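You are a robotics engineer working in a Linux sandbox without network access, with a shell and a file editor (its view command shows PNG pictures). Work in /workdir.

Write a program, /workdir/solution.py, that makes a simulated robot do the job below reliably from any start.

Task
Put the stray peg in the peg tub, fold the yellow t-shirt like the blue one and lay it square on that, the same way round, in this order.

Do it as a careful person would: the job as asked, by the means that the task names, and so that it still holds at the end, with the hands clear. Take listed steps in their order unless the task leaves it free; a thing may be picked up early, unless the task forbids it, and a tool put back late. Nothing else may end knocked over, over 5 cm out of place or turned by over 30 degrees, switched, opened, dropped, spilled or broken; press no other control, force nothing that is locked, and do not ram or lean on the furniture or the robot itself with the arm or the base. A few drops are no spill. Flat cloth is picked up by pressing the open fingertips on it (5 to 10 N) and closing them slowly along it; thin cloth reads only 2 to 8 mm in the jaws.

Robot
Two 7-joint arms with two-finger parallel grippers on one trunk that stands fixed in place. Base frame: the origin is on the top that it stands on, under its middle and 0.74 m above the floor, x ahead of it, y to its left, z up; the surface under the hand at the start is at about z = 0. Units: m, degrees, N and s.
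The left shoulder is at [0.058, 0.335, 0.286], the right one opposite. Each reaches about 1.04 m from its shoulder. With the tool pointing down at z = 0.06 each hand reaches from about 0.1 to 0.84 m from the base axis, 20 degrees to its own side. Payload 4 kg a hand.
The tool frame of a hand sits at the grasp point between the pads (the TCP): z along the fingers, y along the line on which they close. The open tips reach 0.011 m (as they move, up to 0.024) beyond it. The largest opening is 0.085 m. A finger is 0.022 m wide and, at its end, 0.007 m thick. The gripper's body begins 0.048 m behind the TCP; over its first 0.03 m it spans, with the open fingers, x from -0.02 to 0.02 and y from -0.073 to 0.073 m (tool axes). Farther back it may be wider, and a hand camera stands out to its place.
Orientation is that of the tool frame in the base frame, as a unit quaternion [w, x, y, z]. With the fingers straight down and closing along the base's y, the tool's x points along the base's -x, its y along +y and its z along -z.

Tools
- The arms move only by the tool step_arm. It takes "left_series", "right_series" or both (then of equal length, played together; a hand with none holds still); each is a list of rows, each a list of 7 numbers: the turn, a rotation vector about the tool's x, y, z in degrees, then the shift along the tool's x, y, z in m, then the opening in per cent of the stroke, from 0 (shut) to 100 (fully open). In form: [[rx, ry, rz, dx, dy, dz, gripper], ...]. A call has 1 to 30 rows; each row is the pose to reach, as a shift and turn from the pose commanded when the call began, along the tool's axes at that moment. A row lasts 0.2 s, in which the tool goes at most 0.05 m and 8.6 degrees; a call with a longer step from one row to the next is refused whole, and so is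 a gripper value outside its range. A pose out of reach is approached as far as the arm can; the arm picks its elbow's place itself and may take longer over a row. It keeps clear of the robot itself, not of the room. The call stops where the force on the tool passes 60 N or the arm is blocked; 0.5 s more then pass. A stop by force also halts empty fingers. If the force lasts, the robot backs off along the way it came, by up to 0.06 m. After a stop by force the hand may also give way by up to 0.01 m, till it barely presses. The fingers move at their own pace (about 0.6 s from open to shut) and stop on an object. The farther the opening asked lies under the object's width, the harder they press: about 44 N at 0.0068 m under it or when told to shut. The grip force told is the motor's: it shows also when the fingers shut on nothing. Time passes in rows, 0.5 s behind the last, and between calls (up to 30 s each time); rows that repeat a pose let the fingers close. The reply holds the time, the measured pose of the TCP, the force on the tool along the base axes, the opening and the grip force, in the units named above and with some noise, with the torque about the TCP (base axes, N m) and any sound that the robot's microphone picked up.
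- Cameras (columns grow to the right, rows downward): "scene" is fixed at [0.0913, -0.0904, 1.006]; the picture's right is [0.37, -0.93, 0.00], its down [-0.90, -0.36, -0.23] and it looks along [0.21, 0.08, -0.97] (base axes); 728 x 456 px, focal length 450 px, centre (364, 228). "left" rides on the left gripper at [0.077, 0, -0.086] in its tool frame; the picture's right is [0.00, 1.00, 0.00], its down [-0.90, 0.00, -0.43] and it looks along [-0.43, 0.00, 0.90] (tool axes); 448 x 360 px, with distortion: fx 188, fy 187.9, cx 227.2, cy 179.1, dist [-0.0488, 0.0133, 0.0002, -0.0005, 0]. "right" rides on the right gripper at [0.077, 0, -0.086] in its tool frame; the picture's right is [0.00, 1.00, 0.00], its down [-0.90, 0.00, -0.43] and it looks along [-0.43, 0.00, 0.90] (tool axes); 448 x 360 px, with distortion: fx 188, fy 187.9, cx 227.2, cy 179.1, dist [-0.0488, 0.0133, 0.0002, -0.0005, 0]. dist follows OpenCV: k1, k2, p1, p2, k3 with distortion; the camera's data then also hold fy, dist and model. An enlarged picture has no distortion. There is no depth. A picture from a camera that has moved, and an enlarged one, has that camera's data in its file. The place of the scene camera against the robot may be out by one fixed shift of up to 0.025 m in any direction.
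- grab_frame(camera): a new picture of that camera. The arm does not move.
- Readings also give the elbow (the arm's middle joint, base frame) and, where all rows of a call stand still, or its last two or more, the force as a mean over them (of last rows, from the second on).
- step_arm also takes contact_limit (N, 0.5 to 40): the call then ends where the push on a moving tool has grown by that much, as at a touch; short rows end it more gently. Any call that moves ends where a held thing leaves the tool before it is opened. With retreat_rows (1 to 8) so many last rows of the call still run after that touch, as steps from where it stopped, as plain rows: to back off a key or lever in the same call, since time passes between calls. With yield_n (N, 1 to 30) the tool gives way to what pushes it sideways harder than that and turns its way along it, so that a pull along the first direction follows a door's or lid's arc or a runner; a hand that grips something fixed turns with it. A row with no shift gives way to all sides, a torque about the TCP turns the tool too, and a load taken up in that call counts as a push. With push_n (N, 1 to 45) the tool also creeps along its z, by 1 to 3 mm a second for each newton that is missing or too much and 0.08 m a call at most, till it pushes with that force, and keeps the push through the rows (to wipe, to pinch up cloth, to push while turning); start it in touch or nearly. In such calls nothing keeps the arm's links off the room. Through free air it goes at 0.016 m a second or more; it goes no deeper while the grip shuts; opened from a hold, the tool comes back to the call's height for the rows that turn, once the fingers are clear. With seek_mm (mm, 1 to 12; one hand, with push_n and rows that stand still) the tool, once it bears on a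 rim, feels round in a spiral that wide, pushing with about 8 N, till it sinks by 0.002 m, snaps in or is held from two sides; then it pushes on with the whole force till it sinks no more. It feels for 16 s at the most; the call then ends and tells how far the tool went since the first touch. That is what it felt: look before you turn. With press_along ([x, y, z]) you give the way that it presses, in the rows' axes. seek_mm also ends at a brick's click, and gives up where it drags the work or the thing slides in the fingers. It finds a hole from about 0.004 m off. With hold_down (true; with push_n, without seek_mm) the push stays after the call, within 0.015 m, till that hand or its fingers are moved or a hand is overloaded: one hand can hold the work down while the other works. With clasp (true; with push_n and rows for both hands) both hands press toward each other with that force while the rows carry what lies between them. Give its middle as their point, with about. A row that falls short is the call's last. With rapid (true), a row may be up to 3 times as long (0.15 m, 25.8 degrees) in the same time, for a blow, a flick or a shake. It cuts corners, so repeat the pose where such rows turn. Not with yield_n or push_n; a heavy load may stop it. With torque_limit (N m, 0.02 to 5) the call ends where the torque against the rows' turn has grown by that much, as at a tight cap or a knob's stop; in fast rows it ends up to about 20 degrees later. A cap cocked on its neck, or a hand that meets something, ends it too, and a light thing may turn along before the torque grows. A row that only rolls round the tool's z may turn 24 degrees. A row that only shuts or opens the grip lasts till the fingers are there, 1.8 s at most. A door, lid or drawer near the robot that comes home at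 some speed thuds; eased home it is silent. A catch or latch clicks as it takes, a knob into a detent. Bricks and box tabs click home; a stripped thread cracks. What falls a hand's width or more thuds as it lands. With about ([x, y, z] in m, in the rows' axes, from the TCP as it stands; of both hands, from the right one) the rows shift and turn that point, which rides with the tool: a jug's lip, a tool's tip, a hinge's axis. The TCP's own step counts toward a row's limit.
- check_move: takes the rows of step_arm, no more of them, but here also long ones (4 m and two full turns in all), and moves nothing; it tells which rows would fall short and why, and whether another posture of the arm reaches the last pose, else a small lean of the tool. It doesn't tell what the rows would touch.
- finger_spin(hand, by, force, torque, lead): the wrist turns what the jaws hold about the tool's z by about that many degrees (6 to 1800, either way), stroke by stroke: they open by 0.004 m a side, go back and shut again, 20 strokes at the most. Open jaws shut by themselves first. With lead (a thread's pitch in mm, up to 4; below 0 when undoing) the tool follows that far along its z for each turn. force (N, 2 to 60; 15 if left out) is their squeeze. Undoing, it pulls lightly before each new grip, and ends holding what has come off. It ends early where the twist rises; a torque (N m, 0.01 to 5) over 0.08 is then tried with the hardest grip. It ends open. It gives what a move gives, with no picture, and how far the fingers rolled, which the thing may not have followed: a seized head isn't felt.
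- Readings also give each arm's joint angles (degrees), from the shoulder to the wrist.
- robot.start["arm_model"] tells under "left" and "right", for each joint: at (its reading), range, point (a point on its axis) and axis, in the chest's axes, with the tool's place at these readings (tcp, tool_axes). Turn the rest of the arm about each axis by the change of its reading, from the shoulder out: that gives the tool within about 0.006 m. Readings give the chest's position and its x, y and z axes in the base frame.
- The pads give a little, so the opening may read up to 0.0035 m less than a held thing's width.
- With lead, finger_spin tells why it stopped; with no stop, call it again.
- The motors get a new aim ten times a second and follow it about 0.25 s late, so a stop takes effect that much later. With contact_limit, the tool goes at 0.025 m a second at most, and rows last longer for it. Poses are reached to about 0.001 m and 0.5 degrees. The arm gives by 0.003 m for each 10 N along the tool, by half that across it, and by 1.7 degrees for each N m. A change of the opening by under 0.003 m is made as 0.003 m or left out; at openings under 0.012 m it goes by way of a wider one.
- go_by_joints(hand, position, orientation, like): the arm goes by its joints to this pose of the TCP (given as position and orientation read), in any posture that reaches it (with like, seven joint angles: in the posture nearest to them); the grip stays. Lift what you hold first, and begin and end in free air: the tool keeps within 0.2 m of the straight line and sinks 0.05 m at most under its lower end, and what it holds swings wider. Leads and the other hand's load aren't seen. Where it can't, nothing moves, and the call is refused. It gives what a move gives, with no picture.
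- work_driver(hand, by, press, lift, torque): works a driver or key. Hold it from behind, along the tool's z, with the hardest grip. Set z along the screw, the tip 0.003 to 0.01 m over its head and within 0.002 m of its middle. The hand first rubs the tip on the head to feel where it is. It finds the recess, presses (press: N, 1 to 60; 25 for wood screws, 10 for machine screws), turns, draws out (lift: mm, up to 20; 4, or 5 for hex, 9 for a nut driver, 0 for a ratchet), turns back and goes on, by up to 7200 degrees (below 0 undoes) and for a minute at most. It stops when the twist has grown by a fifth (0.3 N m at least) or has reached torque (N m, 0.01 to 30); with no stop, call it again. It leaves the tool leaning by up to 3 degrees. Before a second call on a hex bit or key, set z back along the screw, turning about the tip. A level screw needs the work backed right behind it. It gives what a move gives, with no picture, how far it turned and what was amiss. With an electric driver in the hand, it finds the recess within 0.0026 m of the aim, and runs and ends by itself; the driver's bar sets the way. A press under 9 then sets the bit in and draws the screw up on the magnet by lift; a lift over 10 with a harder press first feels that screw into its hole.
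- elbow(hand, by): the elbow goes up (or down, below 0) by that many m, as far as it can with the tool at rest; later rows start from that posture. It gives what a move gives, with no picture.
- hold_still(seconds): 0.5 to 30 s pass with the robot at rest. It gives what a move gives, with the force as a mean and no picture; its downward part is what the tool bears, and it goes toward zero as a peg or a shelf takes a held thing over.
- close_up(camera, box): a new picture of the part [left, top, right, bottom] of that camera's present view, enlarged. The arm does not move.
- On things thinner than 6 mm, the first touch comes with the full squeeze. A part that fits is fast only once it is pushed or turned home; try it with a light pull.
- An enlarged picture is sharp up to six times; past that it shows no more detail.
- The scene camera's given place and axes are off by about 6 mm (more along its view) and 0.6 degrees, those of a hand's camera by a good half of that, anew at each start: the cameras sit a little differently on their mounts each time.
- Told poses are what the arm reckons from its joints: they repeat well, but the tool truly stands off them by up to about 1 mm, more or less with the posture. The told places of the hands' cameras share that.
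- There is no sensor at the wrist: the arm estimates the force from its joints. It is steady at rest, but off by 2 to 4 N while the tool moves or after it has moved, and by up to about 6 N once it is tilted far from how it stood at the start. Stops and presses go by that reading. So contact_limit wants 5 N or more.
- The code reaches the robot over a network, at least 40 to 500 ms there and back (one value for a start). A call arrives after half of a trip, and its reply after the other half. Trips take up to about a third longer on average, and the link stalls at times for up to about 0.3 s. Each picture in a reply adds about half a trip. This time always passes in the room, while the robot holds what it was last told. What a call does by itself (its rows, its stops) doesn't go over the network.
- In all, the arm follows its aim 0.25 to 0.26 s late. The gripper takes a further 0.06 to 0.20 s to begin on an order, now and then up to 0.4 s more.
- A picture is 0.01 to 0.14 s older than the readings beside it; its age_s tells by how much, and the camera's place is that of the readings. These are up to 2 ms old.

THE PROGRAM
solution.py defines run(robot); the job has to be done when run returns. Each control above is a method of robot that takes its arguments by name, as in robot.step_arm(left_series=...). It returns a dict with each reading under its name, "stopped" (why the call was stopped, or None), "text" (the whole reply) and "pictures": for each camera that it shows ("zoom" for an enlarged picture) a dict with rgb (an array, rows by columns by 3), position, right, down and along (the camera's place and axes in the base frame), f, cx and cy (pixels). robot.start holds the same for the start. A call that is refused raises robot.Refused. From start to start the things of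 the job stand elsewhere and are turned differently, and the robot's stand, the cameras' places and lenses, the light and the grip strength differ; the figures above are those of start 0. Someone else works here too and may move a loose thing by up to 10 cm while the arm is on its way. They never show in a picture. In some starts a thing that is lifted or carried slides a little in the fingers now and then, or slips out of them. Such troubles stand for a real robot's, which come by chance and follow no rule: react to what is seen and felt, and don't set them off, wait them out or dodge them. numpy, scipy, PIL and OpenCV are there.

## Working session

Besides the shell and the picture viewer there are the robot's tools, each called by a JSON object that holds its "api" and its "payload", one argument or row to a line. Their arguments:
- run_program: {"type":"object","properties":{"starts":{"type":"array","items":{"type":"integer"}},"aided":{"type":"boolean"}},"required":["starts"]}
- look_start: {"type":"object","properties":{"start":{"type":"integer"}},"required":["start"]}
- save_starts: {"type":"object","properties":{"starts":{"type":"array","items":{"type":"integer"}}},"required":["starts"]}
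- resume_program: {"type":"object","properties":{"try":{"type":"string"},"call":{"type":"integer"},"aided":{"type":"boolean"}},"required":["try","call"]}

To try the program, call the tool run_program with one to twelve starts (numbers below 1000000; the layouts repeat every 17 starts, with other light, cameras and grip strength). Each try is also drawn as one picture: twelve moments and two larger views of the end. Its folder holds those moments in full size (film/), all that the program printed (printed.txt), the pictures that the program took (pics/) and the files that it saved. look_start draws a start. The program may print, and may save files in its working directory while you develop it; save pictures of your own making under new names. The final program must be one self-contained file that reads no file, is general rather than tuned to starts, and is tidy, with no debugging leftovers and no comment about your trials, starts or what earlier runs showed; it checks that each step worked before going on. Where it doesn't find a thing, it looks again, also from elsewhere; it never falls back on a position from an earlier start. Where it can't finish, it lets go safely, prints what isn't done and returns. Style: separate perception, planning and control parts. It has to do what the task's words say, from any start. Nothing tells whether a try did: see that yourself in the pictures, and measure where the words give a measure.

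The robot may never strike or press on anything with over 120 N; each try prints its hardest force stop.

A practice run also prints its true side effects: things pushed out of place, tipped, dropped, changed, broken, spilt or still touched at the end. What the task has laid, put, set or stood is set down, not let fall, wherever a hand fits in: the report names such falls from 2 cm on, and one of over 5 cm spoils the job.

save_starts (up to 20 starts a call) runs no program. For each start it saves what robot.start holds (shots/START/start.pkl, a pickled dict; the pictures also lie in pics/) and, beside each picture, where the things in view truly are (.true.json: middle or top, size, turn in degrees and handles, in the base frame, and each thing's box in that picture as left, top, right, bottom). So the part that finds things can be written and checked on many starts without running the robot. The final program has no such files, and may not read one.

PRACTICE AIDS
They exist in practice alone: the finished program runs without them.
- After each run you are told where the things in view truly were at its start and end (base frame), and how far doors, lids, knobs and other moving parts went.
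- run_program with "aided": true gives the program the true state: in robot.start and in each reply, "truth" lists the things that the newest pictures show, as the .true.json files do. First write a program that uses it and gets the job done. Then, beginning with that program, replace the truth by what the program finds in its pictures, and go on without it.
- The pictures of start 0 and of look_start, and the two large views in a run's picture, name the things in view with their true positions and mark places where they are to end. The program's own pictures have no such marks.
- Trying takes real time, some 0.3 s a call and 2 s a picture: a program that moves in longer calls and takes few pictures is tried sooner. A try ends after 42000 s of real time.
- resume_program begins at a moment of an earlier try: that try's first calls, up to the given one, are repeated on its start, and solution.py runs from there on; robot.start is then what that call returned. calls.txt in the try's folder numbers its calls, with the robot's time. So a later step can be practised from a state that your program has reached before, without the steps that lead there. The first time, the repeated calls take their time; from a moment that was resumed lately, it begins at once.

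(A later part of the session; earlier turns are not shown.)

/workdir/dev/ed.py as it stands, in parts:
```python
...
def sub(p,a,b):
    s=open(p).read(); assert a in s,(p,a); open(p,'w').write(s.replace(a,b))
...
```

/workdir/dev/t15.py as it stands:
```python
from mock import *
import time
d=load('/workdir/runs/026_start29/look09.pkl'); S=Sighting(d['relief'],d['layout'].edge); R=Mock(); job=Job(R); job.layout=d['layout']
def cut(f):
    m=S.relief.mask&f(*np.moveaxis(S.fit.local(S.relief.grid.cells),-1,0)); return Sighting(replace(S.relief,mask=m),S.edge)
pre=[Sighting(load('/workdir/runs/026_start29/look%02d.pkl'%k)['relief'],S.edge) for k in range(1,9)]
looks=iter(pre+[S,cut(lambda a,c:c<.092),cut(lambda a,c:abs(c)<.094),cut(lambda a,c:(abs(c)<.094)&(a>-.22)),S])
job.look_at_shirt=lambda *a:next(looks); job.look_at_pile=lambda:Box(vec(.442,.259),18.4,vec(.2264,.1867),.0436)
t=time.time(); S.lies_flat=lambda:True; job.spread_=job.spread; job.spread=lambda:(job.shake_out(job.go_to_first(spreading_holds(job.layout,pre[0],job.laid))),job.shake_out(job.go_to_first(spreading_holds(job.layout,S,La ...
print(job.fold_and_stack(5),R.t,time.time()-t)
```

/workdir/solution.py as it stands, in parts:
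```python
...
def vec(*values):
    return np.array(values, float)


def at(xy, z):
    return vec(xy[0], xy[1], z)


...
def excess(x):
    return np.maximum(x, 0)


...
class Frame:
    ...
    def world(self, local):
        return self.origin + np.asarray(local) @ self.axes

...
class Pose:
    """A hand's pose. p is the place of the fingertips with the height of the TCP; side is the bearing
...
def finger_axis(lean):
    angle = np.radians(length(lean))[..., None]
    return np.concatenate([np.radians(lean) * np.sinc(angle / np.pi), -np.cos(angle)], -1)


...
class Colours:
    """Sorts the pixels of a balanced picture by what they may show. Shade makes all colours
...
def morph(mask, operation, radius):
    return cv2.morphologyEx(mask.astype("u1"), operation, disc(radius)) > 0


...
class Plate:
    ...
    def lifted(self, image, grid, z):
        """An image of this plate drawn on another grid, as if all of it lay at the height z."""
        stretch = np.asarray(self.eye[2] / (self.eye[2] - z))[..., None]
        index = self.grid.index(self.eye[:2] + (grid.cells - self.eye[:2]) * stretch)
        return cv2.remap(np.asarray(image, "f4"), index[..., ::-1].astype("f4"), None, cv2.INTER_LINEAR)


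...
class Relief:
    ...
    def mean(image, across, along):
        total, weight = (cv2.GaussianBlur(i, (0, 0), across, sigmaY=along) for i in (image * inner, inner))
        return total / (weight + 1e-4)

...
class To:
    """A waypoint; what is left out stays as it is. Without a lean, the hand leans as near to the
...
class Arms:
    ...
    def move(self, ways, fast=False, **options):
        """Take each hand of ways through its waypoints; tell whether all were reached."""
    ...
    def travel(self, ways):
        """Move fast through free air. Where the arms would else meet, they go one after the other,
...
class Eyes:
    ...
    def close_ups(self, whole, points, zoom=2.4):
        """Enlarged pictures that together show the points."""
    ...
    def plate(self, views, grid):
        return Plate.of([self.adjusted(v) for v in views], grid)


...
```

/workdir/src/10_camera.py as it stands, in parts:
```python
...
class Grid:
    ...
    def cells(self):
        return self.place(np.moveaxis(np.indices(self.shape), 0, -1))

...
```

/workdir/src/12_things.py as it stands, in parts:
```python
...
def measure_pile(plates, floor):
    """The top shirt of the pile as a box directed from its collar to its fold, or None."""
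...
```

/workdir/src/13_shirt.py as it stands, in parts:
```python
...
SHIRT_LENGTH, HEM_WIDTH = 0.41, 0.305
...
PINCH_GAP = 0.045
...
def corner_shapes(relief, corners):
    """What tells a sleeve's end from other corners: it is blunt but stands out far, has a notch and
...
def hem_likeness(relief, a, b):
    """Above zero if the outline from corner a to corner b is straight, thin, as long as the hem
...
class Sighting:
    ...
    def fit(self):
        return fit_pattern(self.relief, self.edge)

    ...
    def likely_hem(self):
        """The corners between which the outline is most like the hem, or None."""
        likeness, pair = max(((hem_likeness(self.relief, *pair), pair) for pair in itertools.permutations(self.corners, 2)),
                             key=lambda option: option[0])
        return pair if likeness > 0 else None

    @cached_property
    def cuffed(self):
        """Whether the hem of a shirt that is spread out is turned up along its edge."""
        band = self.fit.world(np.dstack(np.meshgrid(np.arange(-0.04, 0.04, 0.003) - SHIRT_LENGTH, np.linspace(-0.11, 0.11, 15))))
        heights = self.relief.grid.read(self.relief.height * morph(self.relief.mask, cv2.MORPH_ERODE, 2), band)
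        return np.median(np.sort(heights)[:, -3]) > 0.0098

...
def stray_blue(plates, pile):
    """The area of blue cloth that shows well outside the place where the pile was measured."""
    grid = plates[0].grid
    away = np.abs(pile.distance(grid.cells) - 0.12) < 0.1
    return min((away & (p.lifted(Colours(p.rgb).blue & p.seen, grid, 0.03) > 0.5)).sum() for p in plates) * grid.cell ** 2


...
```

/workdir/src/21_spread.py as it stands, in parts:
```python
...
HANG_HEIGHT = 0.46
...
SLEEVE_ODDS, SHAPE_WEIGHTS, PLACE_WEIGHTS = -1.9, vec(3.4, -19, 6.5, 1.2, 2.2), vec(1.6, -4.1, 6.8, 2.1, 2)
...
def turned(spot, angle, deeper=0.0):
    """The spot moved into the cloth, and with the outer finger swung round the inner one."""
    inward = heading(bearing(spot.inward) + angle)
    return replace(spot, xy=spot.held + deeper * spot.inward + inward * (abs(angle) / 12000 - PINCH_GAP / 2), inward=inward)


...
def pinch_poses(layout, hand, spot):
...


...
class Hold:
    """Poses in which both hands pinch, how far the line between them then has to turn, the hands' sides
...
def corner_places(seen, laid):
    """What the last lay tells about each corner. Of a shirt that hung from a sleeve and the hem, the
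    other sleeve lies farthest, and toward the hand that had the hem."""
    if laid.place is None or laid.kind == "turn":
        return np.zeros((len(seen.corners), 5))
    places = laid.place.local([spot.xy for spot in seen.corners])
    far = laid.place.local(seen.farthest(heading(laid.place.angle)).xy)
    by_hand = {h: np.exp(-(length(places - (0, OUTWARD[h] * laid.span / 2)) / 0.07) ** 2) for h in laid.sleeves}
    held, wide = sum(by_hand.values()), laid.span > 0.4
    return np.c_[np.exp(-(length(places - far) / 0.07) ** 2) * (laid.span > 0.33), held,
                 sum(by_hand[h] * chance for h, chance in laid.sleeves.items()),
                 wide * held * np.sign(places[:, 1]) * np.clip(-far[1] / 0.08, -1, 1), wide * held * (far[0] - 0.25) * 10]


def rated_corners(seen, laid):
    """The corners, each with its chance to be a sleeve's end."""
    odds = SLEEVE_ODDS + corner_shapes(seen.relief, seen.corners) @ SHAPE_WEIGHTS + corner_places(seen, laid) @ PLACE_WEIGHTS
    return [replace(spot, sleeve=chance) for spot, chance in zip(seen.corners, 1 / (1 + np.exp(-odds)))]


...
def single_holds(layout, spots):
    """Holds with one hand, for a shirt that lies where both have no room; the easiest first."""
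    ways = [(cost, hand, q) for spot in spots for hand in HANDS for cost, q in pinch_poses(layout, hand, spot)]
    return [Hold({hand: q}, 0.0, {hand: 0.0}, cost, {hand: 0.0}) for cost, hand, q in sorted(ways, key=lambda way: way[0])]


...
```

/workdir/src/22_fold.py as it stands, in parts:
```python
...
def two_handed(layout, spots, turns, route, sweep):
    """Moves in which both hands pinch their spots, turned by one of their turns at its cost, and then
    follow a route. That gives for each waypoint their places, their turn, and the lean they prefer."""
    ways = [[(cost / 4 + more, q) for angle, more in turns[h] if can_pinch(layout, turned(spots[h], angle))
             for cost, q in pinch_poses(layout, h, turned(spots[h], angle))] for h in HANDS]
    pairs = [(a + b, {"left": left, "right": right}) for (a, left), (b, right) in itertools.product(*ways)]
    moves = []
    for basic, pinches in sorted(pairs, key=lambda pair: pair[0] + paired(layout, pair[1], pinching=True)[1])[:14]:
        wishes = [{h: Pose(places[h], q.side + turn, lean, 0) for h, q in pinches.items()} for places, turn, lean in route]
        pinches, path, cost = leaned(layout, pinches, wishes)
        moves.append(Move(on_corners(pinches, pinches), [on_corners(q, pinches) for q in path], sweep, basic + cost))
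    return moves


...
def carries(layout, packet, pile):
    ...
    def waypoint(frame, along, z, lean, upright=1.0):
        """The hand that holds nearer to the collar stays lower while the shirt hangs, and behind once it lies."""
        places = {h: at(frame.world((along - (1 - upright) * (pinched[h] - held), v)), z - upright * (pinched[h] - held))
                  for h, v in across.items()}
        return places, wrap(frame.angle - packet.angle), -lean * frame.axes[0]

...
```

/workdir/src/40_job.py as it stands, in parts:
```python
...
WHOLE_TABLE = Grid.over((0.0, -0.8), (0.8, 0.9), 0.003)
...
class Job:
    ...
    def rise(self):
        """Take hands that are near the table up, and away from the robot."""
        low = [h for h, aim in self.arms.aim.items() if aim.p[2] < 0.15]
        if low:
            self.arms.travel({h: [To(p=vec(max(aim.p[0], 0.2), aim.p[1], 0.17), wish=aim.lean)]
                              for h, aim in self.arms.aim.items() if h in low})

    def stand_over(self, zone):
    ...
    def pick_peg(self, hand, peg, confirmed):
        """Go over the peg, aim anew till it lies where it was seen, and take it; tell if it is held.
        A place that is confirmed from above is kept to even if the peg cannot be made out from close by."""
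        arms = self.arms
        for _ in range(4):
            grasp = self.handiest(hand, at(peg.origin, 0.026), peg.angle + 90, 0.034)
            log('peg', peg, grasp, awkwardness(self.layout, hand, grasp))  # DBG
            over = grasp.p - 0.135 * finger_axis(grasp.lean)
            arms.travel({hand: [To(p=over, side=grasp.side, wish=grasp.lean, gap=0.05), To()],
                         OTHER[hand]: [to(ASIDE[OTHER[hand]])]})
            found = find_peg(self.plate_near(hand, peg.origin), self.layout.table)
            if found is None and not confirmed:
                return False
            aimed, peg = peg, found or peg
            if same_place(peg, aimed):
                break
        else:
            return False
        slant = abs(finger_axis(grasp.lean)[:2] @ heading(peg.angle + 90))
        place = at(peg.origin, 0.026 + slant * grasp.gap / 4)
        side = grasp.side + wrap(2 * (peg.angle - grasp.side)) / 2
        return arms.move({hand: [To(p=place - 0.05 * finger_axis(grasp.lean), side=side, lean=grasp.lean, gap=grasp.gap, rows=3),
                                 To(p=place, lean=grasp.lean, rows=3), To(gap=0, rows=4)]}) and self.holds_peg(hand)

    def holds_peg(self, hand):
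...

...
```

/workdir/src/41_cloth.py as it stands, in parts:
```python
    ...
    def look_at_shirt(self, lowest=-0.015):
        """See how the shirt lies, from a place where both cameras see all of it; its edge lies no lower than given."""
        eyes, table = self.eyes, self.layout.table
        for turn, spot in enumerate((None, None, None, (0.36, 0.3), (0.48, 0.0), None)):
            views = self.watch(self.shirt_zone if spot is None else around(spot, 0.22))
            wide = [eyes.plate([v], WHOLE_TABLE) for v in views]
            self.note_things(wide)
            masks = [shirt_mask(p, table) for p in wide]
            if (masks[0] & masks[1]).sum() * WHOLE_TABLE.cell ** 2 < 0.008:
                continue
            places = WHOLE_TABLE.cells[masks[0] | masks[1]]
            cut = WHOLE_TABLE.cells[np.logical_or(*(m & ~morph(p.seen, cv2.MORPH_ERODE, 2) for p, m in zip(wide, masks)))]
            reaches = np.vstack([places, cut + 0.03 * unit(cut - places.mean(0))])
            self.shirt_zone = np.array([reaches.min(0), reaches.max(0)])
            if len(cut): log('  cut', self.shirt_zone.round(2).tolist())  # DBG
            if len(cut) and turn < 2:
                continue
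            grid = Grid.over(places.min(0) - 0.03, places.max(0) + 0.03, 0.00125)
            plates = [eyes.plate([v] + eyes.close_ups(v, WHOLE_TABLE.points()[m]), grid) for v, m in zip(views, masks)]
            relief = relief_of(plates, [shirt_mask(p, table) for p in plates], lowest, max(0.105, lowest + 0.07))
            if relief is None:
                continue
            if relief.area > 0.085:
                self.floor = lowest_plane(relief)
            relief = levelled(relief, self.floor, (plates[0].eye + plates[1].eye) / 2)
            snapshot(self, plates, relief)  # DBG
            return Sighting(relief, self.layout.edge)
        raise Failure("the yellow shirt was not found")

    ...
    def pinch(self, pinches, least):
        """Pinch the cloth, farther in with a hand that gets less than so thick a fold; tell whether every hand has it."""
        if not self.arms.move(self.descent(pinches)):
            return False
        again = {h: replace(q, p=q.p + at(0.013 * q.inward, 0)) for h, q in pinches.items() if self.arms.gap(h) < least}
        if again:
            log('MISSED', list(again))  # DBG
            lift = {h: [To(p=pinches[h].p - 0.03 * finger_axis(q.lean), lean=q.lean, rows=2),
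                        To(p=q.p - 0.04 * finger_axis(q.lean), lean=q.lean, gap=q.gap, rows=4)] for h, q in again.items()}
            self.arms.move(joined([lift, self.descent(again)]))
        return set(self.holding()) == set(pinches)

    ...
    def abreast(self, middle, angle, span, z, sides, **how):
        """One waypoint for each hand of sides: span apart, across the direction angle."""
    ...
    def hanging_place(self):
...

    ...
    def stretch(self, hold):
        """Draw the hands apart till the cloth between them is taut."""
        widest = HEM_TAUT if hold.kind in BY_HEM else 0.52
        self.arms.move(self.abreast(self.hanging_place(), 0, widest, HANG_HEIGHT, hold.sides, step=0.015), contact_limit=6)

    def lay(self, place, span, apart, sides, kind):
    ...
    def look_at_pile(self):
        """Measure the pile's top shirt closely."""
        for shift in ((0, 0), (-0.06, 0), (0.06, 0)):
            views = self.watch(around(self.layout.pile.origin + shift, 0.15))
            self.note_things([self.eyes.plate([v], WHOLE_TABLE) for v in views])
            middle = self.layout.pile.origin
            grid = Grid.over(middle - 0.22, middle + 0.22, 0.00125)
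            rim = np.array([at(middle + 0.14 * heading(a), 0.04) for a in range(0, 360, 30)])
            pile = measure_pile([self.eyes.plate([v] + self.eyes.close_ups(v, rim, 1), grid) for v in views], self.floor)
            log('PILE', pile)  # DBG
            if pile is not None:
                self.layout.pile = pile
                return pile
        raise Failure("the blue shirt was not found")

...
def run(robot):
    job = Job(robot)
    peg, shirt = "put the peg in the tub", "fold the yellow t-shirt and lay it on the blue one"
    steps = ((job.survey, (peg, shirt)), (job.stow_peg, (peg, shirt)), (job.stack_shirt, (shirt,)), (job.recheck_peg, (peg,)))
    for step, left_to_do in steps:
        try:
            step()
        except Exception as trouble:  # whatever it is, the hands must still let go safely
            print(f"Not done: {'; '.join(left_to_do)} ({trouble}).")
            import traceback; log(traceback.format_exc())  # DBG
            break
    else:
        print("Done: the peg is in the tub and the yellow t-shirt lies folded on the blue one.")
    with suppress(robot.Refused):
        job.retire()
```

```bash
cd /workdir; cat src/10_camera.py src/11_relief.py src/12_things.py | grep -v '# DBG'
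```

```text
# ======================================================================================
# Perception: cameras
# ======================================================================================

@dataclass
class View:
    """A picture of a hand's camera; axes holds the picture's right, down and along."""
    hand: str
    rgb: np.ndarray
    position: np.ndarray
    axes: np.ndarray
    focal: np.ndarray
    centre: np.ndarray
    distortion: np.ndarray

    @classmethod
    def of(cls, hand, picture):
        axes = np.array([picture[k] for k in ("right", "down", "along")], float)
        return cls(hand, np.asarray(picture["rgb"]), np.array(picture["position"], float), axes,
                   vec(picture["f"], picture.get("fy", picture["f"])), vec(picture["cx"], picture["cy"]),
                   np.array(picture.get("dist", np.zeros(5)), float))

    def balanced(self, gains):
        """The view with its colours set right, and with the red that overexposure cuts off made up."""
        r, g, b = np.moveaxis(self.rgb * gains, -1, 0)
        r = np.maximum(r, (self.rgb[..., 0] > 245) * g * (g / (b + 4)) ** 0.16)
        return replace(self, rgb=np.minimum(np.dstack([r, g, b]), 255).astype("f4"))

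    def corrected(self, mounting):
        """The view once its camera's mounting error (a shift and a turn) is allowed for."""
        error = mounting[self.hand]
        return replace(self, position=self.position + error[:3] @ self.axes,
                       axes=Rotation.from_rotvec(error[3:], degrees=True).as_matrix() @ self.axes)

    def project(self, points):
        q = (points - self.position) @ self.axes.T
        xy = q[..., :2] / np.maximum(q[..., 2:], 1e-3)
        if self.distortion.any():
            k1, k2, p1, p2, k3 = self.distortion
            r = np.minimum((xy * xy).sum(-1, keepdims=True), 4)
            xy = xy * (1 + r * (k1 + r * (k2 + r * k3)) + 2 * (xy @ vec(p2, p1))[..., None]) + r * vec(p2, p1)
        return xy * self.focal + self.centre

    def sample(self, image, points):
        """What the image, or a map made of it, holds where the points show."""
        return cv2.remap(image, self.project(points).astype("f4"), None, cv2.INTER_CUBIC)

    def shows(self, points):
        """Which points lie in the picture and above the part of it that the fingers hide."""
        pixel, q = self.project(points), (points - self.position) @ self.axes.T
        inside = (pixel > 1).all(-1) & (pixel < vec(*self.rgb.shape[1::-1]) - 2).all(-1)
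        return inside & (q[..., 1] < 0.13 * q[..., 2])


@dataclass
class Grid:
    """A raster over the table, seen from above with x up and y to the left."""
    corner: np.ndarray
    shape: tuple
    cell: float

    @classmethod
    def over(cls, low, high, cell):
        return cls(np.array(high, float), tuple(np.ceil(np.subtract(high, low) / cell).astype(int)), cell)

    def place(self, index):
        return self.corner - self.cell * np.asarray(index, float)

    def index(self, xy):
        return (self.corner - np.asarray(xy)) / self.cell

    @cached_property
    def cells(self):
        return self.place(np.moveaxis(np.indices(self.shape), 0, -1))

    def points(self, z=0.0):
        return np.dstack([self.cells, np.full(self.shape, z)])

    def read(self, image, xy):
        index = np.moveaxis(self.index(xy), -1, 0)
        return ndimage.map_coordinates(image.astype("f4", copy=False), index, order=1, mode="nearest")


def log_grey(rgb):
    return np.log(rgb.astype("f4") @ np.array([0.5, 0.4, 0.1], "f4") + 10)


def blur(image, sigma):
    return cv2.GaussianBlur(np.asarray(image, "f4"), (0, 0), sigma)


def spots(view, grid, z):
    """Distinctive spots of a view: their rays in the camera's axes, rough places and descriptors."""
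    points = grid.points(z)
    grey = view.sample(log_grey(view.rgb), points)
    colours = Colours(np.clip(view.sample(view.rgb, points), 0, 255))
    seen = morph(view.shows(points), cv2.MORPH_ERODE, 7) & morph(~colours.grey, cv2.MORPH_OPEN, 2)
    detail = blur(grey, 0.8) - blur(grey, 8)
    detail = np.clip(128 + 45 * detail / np.sqrt(blur(detail ** 2, 10) + 0.04 ** 2), 0, 255)
    found, descriptors = cv2.SIFT_create(contrastThreshold=0.03).detectAndCompute(detail.astype("u1"), seen.astype("u1"))
    if len(found) < 2:
        return None
    places = grid.place([k.pt[::-1] for k in found])
    rays = unit(np.c_[places, np.full(len(places), z)] - view.position) @ view.axes.T
    return rays, places, descriptors


def calibrate(views, grid):
    """Both cameras' mounting errors: those with which rays to the same spots meet best."""
    found = [spots(v, grid, 0.02) for v in views]
    pairs = []
    for i, j in itertools.combinations([k for k, f in enumerate(found) if f], 2):
        (rays_i, places_i, marks_i), (rays_j, places_j, marks_j) = found[i], found[j]
        if length(views[i].position - views[j].position) < 0.05:
            continue
        near = (length(places_i[:, None] - places_j) < 0.05).astype("u1")
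        matches = [m for m in cv2.BFMatcher().knnMatch(marks_i, marks_j, 2, mask=near) if len(m) == 2]
        good = [a for a, b in matches if a.distance < min(0.75 * b.distance, 260)]
        if len(good) >= 5:
            pairs.append((i, j, rays_i[[m.queryIdx for m in good]], rays_j[[m.trainIdx for m in good]]))
    spread = vec(0.0035, 0.0035, 0.0045, 0.3, 0.3, 0.3)

    def mounting(x):
        return dict(zip(HANDS, x.reshape(2, 6) * spread))

    def misses(x):
        fixed = [v.corrected(mounting(x)) for v in views]
        return np.concatenate([[]] + [unit(np.cross(a @ fixed[i].axes, b @ fixed[j].axes))
                                      @ (fixed[i].position - fixed[j].position) for i, j, a, b in pairs])

    x = np.zeros(12)
    for scale in np.geomspace(0.012, 0.001, 18):
        weights = 1 / (1 + (misses(x) / scale) ** 2) / (0.0015 + scale / 2)
        x = least_squares(lambda y: np.r_[weights * misses(y), y], x, method="lm").x
    return mounting(x)


# ======================================================================================
# Perception: the table from above
# ======================================================================================

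TABLE_GREY = vec(130, 124, 104)
STEP = 0.003  # between the points of an outline


class Colours:
    """Sorts the pixels of a balanced picture by what they may show. Shade makes all colours
    browner; the bare table round a pixel tells by how much."""

    def __init__(self, rgb):
        self.rgb = blur(rgb, 0.7) + 4
        r, g, b = np.moveaxis(self.rgb, -1, 0)
        self.warm, self.deep = np.log(r / g), np.log(g / b)
        self.vivid = self.deep + (g - b) / 100
        yellowish = (self.warm > 0.08 * self.deep) & (self.warm < 0.28 + 0.11 * self.deep) & (r > 42)
        greyish = (np.abs(self.warm - 0.22 * self.deep) < 0.14) & (g > 45)
        cloth = self.vivid[yellowish & (self.vivid > 1.3) & (r > 110)]
        least = min(1.5, 0.15 + 0.6 * np.median(cloth)) if len(cloth) > 500 else 1.5
        least = least - 0.2 * np.clip((r - 140) / 40, 0, 1)
        bare = morph(greyish & (self.vivid < least), cv2.MORPH_ERODE, 3)
        table = (blur(self.rgb * bare[..., None], 15) + 1e-3 * TABLE_GREY) / (blur(bare, 15)[..., None] + 1e-3)
        brown = excess(np.log(table[..., 1] / table[..., 2]) - 0.45)
        self.yellow = yellowish & (self.vivid > least + 0.8 * brown)
        self.red = self.warm > 0.42 + 0.3 * self.deep
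        self.blue = (self.warm < np.minimum(0.6 * brown - 0.15, -0.03)) & (self.deep < 0.8 * brown + 0.15)
        self.bluish = (r < 0.55 * table[..., 0]) & (b * table[..., 0] > 1.25 * r * table[..., 2])
        self.grey = greyish & (self.deep < 0.9) & ~self.yellow


def disc(radius):
    size = 2 * int(round(radius)) + 1
    return cv2.getStructuringElement(cv2.MORPH_ELLIPSE, (size, size))


def morph(mask, operation, radius):
    return cv2.morphologyEx(mask.astype("u1"), operation, disc(radius)) > 0


def blobs(mask, least=1):
    """The connected parts of a mask with at least so many cells, largest first."""
    _, labels, stats, _ = cv2.connectedComponentsWithStats(mask.astype("u1"))
    sizes = stats[:, cv2.CC_STAT_AREA]
    return [labels == k for k in np.argsort(-sizes) if k and sizes[k] >= least]


def largest(mask):
    parts = blobs(mask)
    return parts[0] if parts else np.zeros_like(mask)


def enclosing_box(grid, mask, top=0.0):
    """The smallest box round a mask, directed along its longer side."""
    middle, size, angle = cv2.minAreaRect(np.argwhere(mask).astype("f4"))
    size = (np.array(size) + 1) * grid.cell
    return Box(grid.place(middle), angle + 90 * (size[1] > size[0]), np.sort(size)[::-1], top)


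@dataclass
class Plate:
    """What a camera sees from one place (eye), drawn as if all of it lay on the table."""
    grid: Grid
    rgb: np.ndarray
    seen: np.ndarray
    eye: np.ndarray

    @classmethod
    def of(cls, views, grid):
        """Join views from one place; close-ups count for more than the whole picture."""
        points = grid.points()
        total, weights = np.zeros(points.shape, "f4"), np.zeros(grid.shape, "f4")
        for view in views:
            pixel = length(view.position - points.mean((0, 1))) / view.focal[0]
            sharp = blur(view.rgb, max(0.3, 0.45 * grid.cell / pixel))
            inside = cv2.distanceTransform(view.shows(points).astype("u1"), cv2.DIST_L2, 3)
            weight = np.minimum(inside, 5) * (view.focal[0] / 200) ** 6
            total += weight[..., None] * view.sample(sharp, points)
            weights += weight
        return cls(grid, np.clip(total / np.maximum(weights, 1e-6)[..., None], 0, 255), weights > 0, views[0].position)

    def lifted(self, image, grid, z):
        """An image of this plate drawn on another grid, as if all of it lay at the height z."""
        stretch = np.asarray(self.eye[2] / (self.eye[2] - z))[..., None]
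        index = self.grid.index(self.eye[:2] + (grid.cells - self.eye[:2]) * stretch)
        return cv2.remap(np.asarray(image, "f4"), index[..., ::-1].astype("f4"), None, cv2.INTER_LINEAR)


@dataclass
class Relief:
    """Where a cloth lies, how high it is there, and how it looks from straight above."""
    grid: Grid
    mask: np.ndarray
    height: np.ndarray
    rgb: np.ndarray

    @property
    def area(self):
        return self.mask.sum() * self.grid.cell ** 2

    @property
    def points(self):
        return self.grid.cells[self.mask]

    @cached_property
    def outline(self):
        """Evenly spaced points along the edge, counter-clockwise."""
        contours, _ = cv2.findContours(self.mask.astype("u1"), cv2.RETR_EXTERNAL, cv2.CHAIN_APPROX_NONE)
        edge = self.grid.place(max(contours, key=len)[:, 0, ::-1])
        edge = ndimage.gaussian_filter1d(edge, 1.5, axis=0, mode="wrap")
        edge = np.vstack([edge, edge[:1]])
        run = np.r_[0, np.cumsum(length(np.diff(edge, axis=0)))]
        return np.stack([np.interp(np.arange(0, run[-1], STEP), run, e) for e in edge.T], -1)


def smoothed_costs(costs, step, jump):
    """Sum the costs of the levels along rows and columns, with penalties for changing level."""
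    total = np.zeros_like(costs)
    for axis, way in itertools.product((1, 2), (1, -1)):
        run = np.zeros_like(np.moveaxis(costs, axis, 0)[0])
        for cost, out in zip(np.moveaxis(costs, axis, 0)[::way], np.moveaxis(total, axis, 0)[::way]):
            run -= run.min(0)
            best = np.minimum(run, jump)
            best[1:] = np.minimum(best[1:], run[:-1] + step)
            best[:-1] = np.minimum(best[:-1], run[1:] + step)
            run = cost + best
            out += run
    return total


def weave(plate, mask):
    """The fine pattern of the cloth in the mask, as far as it changes from left to right."""
    inner = morph(mask, cv2.MORPH_ERODE, 1).astype("f4")

    def mean(image, across, along):
        total, weight = (cv2.GaussianBlur(i, (0, 0), across, sigmaY=along) for i in (image * inner, inner))
        return total / (weight + 1e-4)

    grey = log_grey(plate.rgb)
    detail = (mean(grey, 0.7, 0.7) - mean(grey, 2.5, 0.7)) * inner
    return detail / np.sqrt(mean(detail ** 2, 2, 2) + 1e-6)


def relief_of(plates, masks, lowest, highest):
    """Measure a cloth that shows in the masks of two plates, by matching its weave level by level;
    None if too little of it shows."""
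    base = plates[0].grid
    places = base.cells[masks[0] & masks[1]]
    if len(places) < 1000:
        return None
    grid = Grid.over(places.min(0) - 0.03, places.max(0) + 0.03, base.cell)
    layers = [np.dstack([weave(p, m), m]) for p, m in zip(plates, masks)]
    levels = np.arange(lowest, highest, 0.002)
    costs = np.empty((len(levels), *grid.shape), "f4")
    for k, z in enumerate(levels):
        a, b = (p.lifted(layer, grid, z) for p, layer in zip(plates, layers))
        costs[k] = 0.15 * np.maximum(a[..., 1], b[..., 1]) - blur(a[..., 0] * b[..., 0], 1.8)
    costs = smoothed_costs(costs, 0.3, 3.5)
    best = costs.argmin(0).clip(1, len(levels) - 2)
    below, here, above = (np.take_along_axis(costs, best[None] + k, 0)[0] for k in (-1, 0, 1))
    height = levels[best] + 0.002 * np.clip(0.5 * (below - above) / (below - 2 * here + above + 1e-6), -1, 1)
    height = cv2.medianBlur(height.astype("f4"), 5)
    mask = np.logical_and(*(p.lifted(m, grid, height) > 0.5 for p, m in zip(plates, masks)))
    mask = ndimage.binary_fill_holes(largest(morph(mask, cv2.MORPH_OPEN, 2)))
    relief = Relief(grid, mask, height, sum(p.lifted(p.rgb, grid, height) for p in plates) / 2)
    return relief if relief.area > 0.006 else None


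def lowest_plane(relief):
    """The plane (slopes in x and y, and height at the origin) on which a spread cloth seems to lie."""
    inner = morph(relief.mask, cv2.MORPH_ERODE, 4)
    places, heights = relief.grid.cells[inner][::20], relief.height[inner][::20] - 0.004
    middle = places.mean(0)

    def misfit(plane):
        above = heights - (places - middle) @ plane[:2] - plane[2]
        return np.where(above > 0, 0.12 * above, -0.88 * above).mean() + 0.2 * plane[:2] @ plane[:2] + 4 * plane[2] ** 2

    plane = minimize(misfit, np.zeros(3), method="Powell").x
    return np.r_[plane[:2], plane[2] - middle @ plane[:2]]


def rescaled(grid, error, eye):
    """The grid that is right for things whose heights, seen from eye, were measured too high by error."""
    scale = eye[2] / (eye[2] - error)
    return Grid(eye[:2] + (grid.corner - eye[:2]) * scale, grid.shape, grid.cell * scale)


def levelled(relief, floor, eye):
    """The relief with what is left of the cameras' errors taken out, so that the floor lies at z = 0."""
    error = relief.grid.cells @ floor[:2] + floor[2]
    return replace(relief, grid=rescaled(relief.grid, error[relief.mask].mean(), eye), height=relief.height - error)


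def shirt_mask(plate, table):
    """Where the yellow shirt shows, its print included: it is the largest yellow thing on the table."""
    colours, cell = Colours(plate.rgb), plate.grid.cell
    yellow = morph(colours.yellow & plate.seen, cv2.MORPH_OPEN, 0.003 / cell)
    beyond = table.distance(plate.grid.cells)
    shirt = ndimage.binary_propagation(largest(yellow & (beyond < 0)), mask=yellow & (beyond < 0.15))
    for patch in blobs(colours.red & morph(shirt, cv2.MORPH_CLOSE, 0.03 / cell), 10):
        blurred, rim = (morph(patch, cv2.MORPH_DILATE, reach / cell) for reach in (0.005, 0.01))
        if shirt[rim & ~blurred].mean() > 0.45 and patch.sum() * cell ** 2 < 0.0048:
            shirt |= blurred
    shirt |= (colours.rgb[..., 0] > 160) & morph(shirt, cv2.MORPH_CLOSE, 0.016 / cell)
    return ndimage.binary_fill_holes(morph(shirt, cv2.MORPH_CLOSE, 0.003 / cell))


def colour_gains(plates):
    """Factors for red, green and blue that give the table its usual grey in a camera's pictures."""
    table = np.concatenate([p.rgb[largest(Colours(p.rgb).grey & p.seen)] for p in plates])
    table = table[table.min(1) < 240]
    return TABLE_GREY / np.median(table, 0) if len(table) > 1000 else np.ones(3)


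def table_top(plates):
    """The part of the table that the plates show, as a box; its edges run along the base's axes."""
    grid = plates[0].grid
    top = largest(sum(morph(Colours(p.rgb).grey & p.seen, cv2.MORPH_OPEN, 0.012 / grid.cell) for p in plates) > 0)
    x, y = np.where(top, np.moveaxis(grid.cells, -1, 0), np.nan)
    columns, rows = top.any(0), top.any(1)
    low = vec(-0.1, np.median(np.nanmin(y[rows], 1)))
    high = vec(np.median(np.nanmax(x[:, columns], 0)), np.percentile(np.nanmax(y[rows], 1), 75))
    return Box((low + high) / 2, 0.0, high - low)


def find_box(plate, table, colour, top, sides):
    """The largest thing of a colour that shows whole and whose sides lie in the given range."""
    grid = plate.grid
    mask = plate.lifted(getattr(Colours(plate.rgb), colour), grid, top) > 0.5
    seen = morph(plate.lifted(plate.seen, grid, top) > 0.5, cv2.MORPH_ERODE, 2)
    mask = morph(mask & (table.distance(grid.cells) < 0.02), cv2.MORPH_CLOSE, 0.004 / grid.cell)
    for part in blobs(morph(ndimage.binary_fill_holes(mask), cv2.MORPH_OPEN, 0.008 / grid.cell), 20):
        box = enclosing_box(grid, part, top)
        fills = part.sum() * grid.cell ** 2 > 0.72 * box.size.prod()
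        if fills and seen[part].all() and sides[0] < box.size[1] and box.size[0] < sides[1]:
            return box
    return None


def find_tub(plate, table):
    return find_box(plate, table, "red", 0.04, (0.07, 0.2))


def find_tub_below(plate, known):
    """The tub seen from close above, where the fingers may hide a part of it, or None."""
    grid = plate.grid
    red = plate.lifted(Colours(plate.rgb).red & plate.seen, grid, known.top) > 0.5
    red = largest(morph(ndimage.binary_fill_holes(morph(red, cv2.MORPH_CLOSE, 8)), cv2.MORPH_OPEN, 6))
    if red.sum() * grid.cell ** 2 < 0.55 * known.size.prod():
        return None
    box = enclosing_box(grid, red, known.top)
    hidden = morph(plate.lifted(plate.seen, grid, known.top) < 0.5, cv2.MORPH_DILATE, 4) & red
    options = []
    for angle in (box.angle, box.angle + 90):
        frame = Frame(box.origin, angle)
        extent = np.ptp(frame.local(grid.cells[red]), axis=0)
        toward = frame.local(grid.cells[hidden]).mean(0) if hidden.any() else np.zeros(2)
        missing = (known.size - extent) * (np.abs(toward) > 0.25 * extent)
        misfit = np.abs(known.size - extent - excess(missing)).max() + 0.1 * excess(missing).sum()
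        options.append((misfit, angle, frame.world(np.sign(toward) * excess(missing) / 2)))
    misfit, angle, origin = min(options, key=lambda option: option[0])
    return Box(origin, angle, known.size, known.top) if misfit < 0.022 else None


def find_pile(plate, table):
    """The pile with its rounded edges, which show too dark to be blue; or None."""
    face = find_box(plate, table, "blue", 0.04, (0.15, 0.32))
    return face and replace(face, size=face.size + 0.012)


def slim_things(grid, mask, allowed):
    """The peg-shaped parts of a mask that lie wholly where they are allowed to, each with its box."""
    mask = morph(morph(mask, cv2.MORPH_CLOSE, 0.003 / grid.cell), cv2.MORPH_OPEN, 0.003 / grid.cell)
    for part in blobs(mask, 0.0005 / grid.cell ** 2):
        box = enclosing_box(grid, part, 0.01)
        fills = part.sum() * grid.cell ** 2 > 0.6 * box.size.prod()
        if fills and allowed[part].all() and 0.055 < box.size[0] < 0.1 and 0.008 < box.size[1] < 0.032:
            yield part, replace(box, angle=bearing(np.linalg.eigh(np.cov(grid.cells[part].T))[1][:, 1]))


def find_peg(plate, table):
    """The wooden peg where it lies on the bare table, or None. Its tone sets it off, also in shade."""
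    grid, colours = plate.grid, Colours(plate.lifted(plate.rgb, plate.grid, 0.007))
    tone = colours.warm - 0.2 * colours.deep
    bare = (colours.grey & plate.seen).astype("f4")
    tone = tone - blur(tone * bare, 0.025 / grid.cell) / (blur(bare, 0.025 / grid.cell) + 1e-4)
    allowed = morph(plate.seen, cv2.MORPH_ERODE, 0.008 / grid.cell) & (table.distance(grid.cells) < 0)
    allowed &= from_robot(grid.cells) > 0.005
    coloured = (colours.yellow & (colours.vivid > 2.2)) | colours.red | colours.blue
    coloured = morph(morph(coloured, cv2.MORPH_OPEN, 0.005 / grid.cell), cv2.MORPH_DILATE, 0.003 / grid.cell)
    plain = (colours.grey | (np.abs(tone) < 0.08)) & ~coloured
    best, peg = 0.1, None
    for least in (0.07, 0.1, 0.13):
        for part, box in slim_things(grid, (tone > least) & ~coloured, allowed):
            rim = np.abs(box.distance(grid.cells) - 0.009) < 0.003
            merit = (min(0.2, np.median(tone[part])) - 0.3 * (1 - plain[rim].mean()) - 0.05 * (1 - colours.grey[rim].mean())
                     - 5 * excess(box.size[1] - 0.02) - 2 * abs(box.size[0] - 0.072))
            if merit > best:
                best, peg = merit, box
    return peg


def peg_in_tub(plate, tub):
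    """Whether a peg-sized bar lies in the tub that is more yellow than the red floor on both its sides."""
    grid = plate.grid
    r, g, b = np.moveaxis(plate.rgb, -1, 0)
    hue = blur(plate.lifted((g - b) / np.maximum(r - b, 25) * plate.seen, grid, 0.012), 0.003 / grid.cell)
    middles = grid.cells[::2, ::2][tub.distance(grid.cells[::2, ::2]) < -0.008]
    pattern = np.array(list(itertools.product(np.linspace(-0.024, 0.024, 5), (0, -0.015, 0.015))))
    contrast = 0.0
    for angle in range(0, 180, 10):
        hues = grid.read(hue, middles[:, None] + Frame(vec(0, 0), angle).world(pattern)).reshape(-1, 5, 3)
        contrast = np.max(np.sort(hues[..., 0] - hues[..., 1:].max(-1))[:, 1], initial=contrast)
    return contrast > 0.09


def pile_mask(plate):
    """Where the blue shirt shows, also where shade or sheen takes most of its colour."""
    colours = Colours(plate.rgb)
    blue = largest(morph(colours.blue & plate.seen, cv2.MORPH_CLOSE, 2))
    blue |= colours.bluish & plate.seen & morph(blue, cv2.MORPH_DILATE, 0.025 / plate.grid.cell)
    return ndimage.binary_fill_holes(largest(morph(blue, cv2.MORPH_OPEN, 2)))


def measure_pile(plates, floor):
    """The top shirt of the pile as a box directed from its collar to its fold, or None."""
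    masks = [pile_mask(p) for p in plates]
    relief = relief_of(plates, masks, -0.015, 0.09)
    if relief is None:
        return None
    top = float(np.median(relief.height[relief.mask]))
    grid = relief.grid
    face = largest(np.logical_and(*(p.lifted(m, grid, top - 0.004) > 0.5 for p, m in zip(plates, masks))))
    error = floor @ (0.35, 0.1, 1)
    grid = rescaled(grid, error, (plates[0].eye + plates[1].eye) / 2)
    box = enclosing_box(grid, face, top - error + 0.005)
    box.size += 0.009  # its rounded edges
    along, across = box.local(grid.cells[face]).T
    middle = np.abs(across) < 0.02
    if along[middle].max() < -along[middle].min():
        box = replace(box, angle=wrap(box.angle + 180))
    whole = all(morph(p.seen, cv2.MORPH_ERODE, 3)[m].all() for p, m in zip(plates, masks))
    return box if whole and 0.15 < box.size[1] and box.size[0] < 0.32 else None
```

```bash
cd /workdir/dev; cp -r ../src ../dev/src_053; cat > /tmp/p.py <<'EOF'
from ed import *
sub('40_job.py','''        low = [h for h, aim in self.arms.aim.items() if aim.p[2] < 0.15]
        if low:
            self.arms.travel({h: [To(p=vec(max(aim.p[0], 0.2), aim.p[1], 0.17), wish=aim.lean)]
                              for h, aim in self.arms.aim.items() if h in low})
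''','''        ways = {h: [To(p=vec(max(aim.p[0], 0.2), aim.p[1], 0.17), wish=aim.lean)]
                for h, aim in self.arms.aim.items() if aim.p[2] < 0.15}
        if ways:
            self.arms.move(ways, fast=True)
''')
sub('10_camera.py','''    found, descriptors = cv2.SIFT_create(contrastThreshold=0.03).detectAndCompute(detail.astype("u1"), seen.astype("u1"))
''','''    finder = cv2.SIFT_create(contrastThreshold=0.03)
    found, descriptors = finder.detectAndCompute(detail.astype("u1"), seen.astype("u1"))
''')
sub('12_things.py','''            merit = (min(0.2, np.median(tone[part])) - 0.3 * (1 - plain[rim].mean()) - 0.05 * (1 - colours.grey[rim].mean())
                     - 5 * excess(box.size[1] - 0.02) - 2 * abs(box.size[0] - 0.072))
''','''            clutter = 0.3 * (1 - plain[rim].mean()) + 0.05 * (1 - colours.grey[rim].mean())
            misfit = 5 * excess(box.size[1] - 0.02) + 2 * abs(box.size[0] - 0.072)
            merit = min(0.2, np.median(tone[part])) - clutter - misfit
''')
sub('13_shirt.py','''        likeness, pair = max(((hem_likeness(self.relief, *pair), pair) for pair in itertools.permutations(self.corners, 2)),
                             key=lambda option: option[0])
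        return pair if likeness > 0 else None
''','''        best = max(itertools.permutations(self.corners, 2), key=lambda pair: hem_likeness(self.relief, *pair))
        return best if hem_likeness(self.relief, *best) > 0 else None
''')
sub('13_shirt.py','''        band = self.fit.world(np.dstack(np.meshgrid(np.arange(-0.04, 0.04, 0.003) - SHIRT_LENGTH, np.linspace(-0.11, 0.11, 15))))
''','''        along, across = np.arange(-0.04, 0.04, 0.003) - SHIRT_LENGTH, np.linspace(-0.11, 0.11, 15)
        band = self.fit.world(np.dstack(np.meshgrid(along, across)))
''')
sub('13_shirt.py','''    return min((away & (p.lifted(Colours(p.rgb).blue & p.seen, grid, 0.03) > 0.5)).sum() for p in plates) * grid.cell ** 2
''','''    blues = (p.lifted(Colours(p.rgb).blue & p.seen, grid, 0.03) > 0.5 for p in plates)
    return min((away & blue).sum() for blue in blues) * grid.cell ** 2
''')
sub('21_spread.py','''    return replace(spot, xy=spot.held + deeper * spot.inward + inward * (abs(angle) / 12000 - PINCH_GAP / 2), inward=inward)
''','''    held = spot.held + deeper * spot.inward + inward * abs(angle) / 12000
    return replace(spot, xy=held - inward * PINCH_GAP / 2, inward=inward)
''')
sub('21_spread.py','''                 wide * held * np.sign(places[:, 1]) * np.clip(-far[1] / 0.08, -1, 1), wide * held * (far[0] - 0.25) * 10]
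''','''                 wide * held * np.sign(places[:, 1]) * np.clip(-far[1] / 0.08, -1, 1),
                 wide * held * (far[0] - 0.25) * 10]
''')
sub('21_spread.py','''    odds = SLEEVE_ODDS + corner_shapes(seen.relief, seen.corners) @ SHAPE_WEIGHTS + corner_places(seen, laid) @ PLACE_WEIGHTS
''','''    odds = (SLEEVE_ODDS + corner_shapes(seen.relief, seen.corners) @ SHAPE_WEIGHTS
            + corner_places(seen, laid) @ PLACE_WEIGHTS)
''')
sub('21_spread.py','''    ways = [(cost, hand, q) for spot in spots for hand in HANDS for cost, q in pinch_poses(layout, hand, spot)]
    return [Hold({hand: q}, 0.0, {hand: 0.0}, cost, {hand: 0.0}) for cost, hand, q in sorted(ways, key=lambda way: way[0])]
''','''    holds = [Hold({hand: q}, 0.0, {hand: 0.0}, cost, {hand: 0.0})
             for spot in spots for hand in HANDS for cost, q in pinch_poses(layout, hand, spot)]
    return sorted(holds, key=lambda hold: hold.cost)
''')
sub('22_fold.py','''        wishes = [{h: Pose(places[h], q.side + turn, lean, 0) for h, q in pinches.items()} for places, turn, lean in route]
''','''        wishes = [{h: Pose(places[h], q.side + turn, lean, 0) for h, q in pinches.items()}
                  for places, turn, lean in route]
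''')
sub('22_fold.py','''        places = {h: at(frame.world((along - (1 - upright) * (pinched[h] - held), v)), z - upright * (pinched[h] - held))
                  for h, v in across.items()}
''','''        nearer = {h: pinched[h] - held for h in HANDS}
        places = {h: at(frame.world((along - (1 - upright) * nearer[h], across[h])), z - upright * nearer[h])
                  for h in HANDS}
''')
sub('40_job.py','''        return arms.move({hand: [To(p=place - 0.05 * finger_axis(grasp.lean), side=side, lean=grasp.lean, gap=grasp.gap, rows=3),
                                 To(p=place, lean=grasp.lean, rows=3), To(gap=0, rows=4)]}) and self.holds_peg(hand)
''','''        way = [To(p=place - 0.05 * finger_axis(grasp.lean), side=side, lean=grasp.lean, gap=grasp.gap, rows=3),
               To(p=place, lean=grasp.lean, rows=3), To(gap=0, rows=4)]
        return arms.move({hand: way}) and self.holds_peg(hand)
''')
sub('41_cloth.py','''            cut = WHOLE_TABLE.cells[np.logical_or(*(m & ~morph(p.seen, cv2.MORPH_ERODE, 2) for p, m in zip(wide, masks)))]
''','''            borders = [~morph(p.seen, cv2.MORPH_ERODE, 2) for p in wide]
            cut = WHOLE_TABLE.cells[np.logical_and(masks, borders).any(0)]
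''')
sub('41_cloth.py','"""Pinch the cloth, farther in with a hand that gets less than so thick a fold; tell whether every hand has it."""','"""Pinch the cloth, farther in with a hand that gets too thin a fold; tell whether every hand has it."""')
sub('41_cloth.py','''                        To(p=q.p - 0.04 * finger_axis(q.lean), lean=q.lean, gap=q.gap, rows=4)] for h, q in again.items()}
''','''                        To(p=q.p - 0.04 * finger_axis(q.lean), lean=q.lean, gap=q.gap, rows=4)]
                    for h, q in again.items()}
''')
sub('41_cloth.py','''        self.arms.move(self.abreast(self.hanging_place(), 0, widest, HANG_HEIGHT, hold.sides, step=0.015), contact_limit=6)
''','''        ways = self.abreast(self.hanging_place(), 0, widest, HANG_HEIGHT, hold.sides, step=0.015)
        self.arms.move(ways, contact_limit=6)
''')
sub('41_cloth.py','''            pile = measure_pile([self.eyes.plate([v] + self.eyes.close_ups(v, rim, 1), grid) for v in views], self.floor)
''','''            plates = [self.eyes.plate([v] + self.eyes.close_ups(v, rim, 1), grid) for v in views]
            pile = measure_pile(plates, self.floor)
''')
sub('41_cloth.py','''    steps = ((job.survey, (peg, shirt)), (job.stow_peg, (peg, shirt)), (job.stack_shirt, (shirt,)), (job.recheck_peg, (peg,)))
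''','''    steps = ((job.survey, [peg, shirt]), (job.stow_peg, [peg, shirt]),
             (job.stack_shirt, [shirt]), (job.recheck_peg, [peg]))
''')
EOF
PYTHONPATH=.:$PYTHONPATH python3 /tmp/p.py; python3 t15.py | tail -2; cd ..; python3 build.py final; python3 dev/lint.py; grep -n -iE "log\(|dump\(|DBG|snapshot|trial|start [0-9]" solution.py
```

```text
  in turn [-0.022, -0.021, 0.016, 0.015, 0.015]
True 75.70000000000002 32.370068073272705
2244 lines
unused var smoothed_costs {'out'}
undefined set()
270:    return np.log(rgb.astype("f4") @ np.array([0.5, 0.4, 0.1], "f4") + 10)
339:        self.warm, self.deep = np.log(r / g), np.log(g / b)
348:        brown = excess(np.log(table[..., 1] / table[..., 2]) - 0.45)
1347:        return (np.log((a.sleeve + 0.003) * (b.sleeve + 0.003)) - 30 * excess(0.26 - length(a.xy - b.xy))
```

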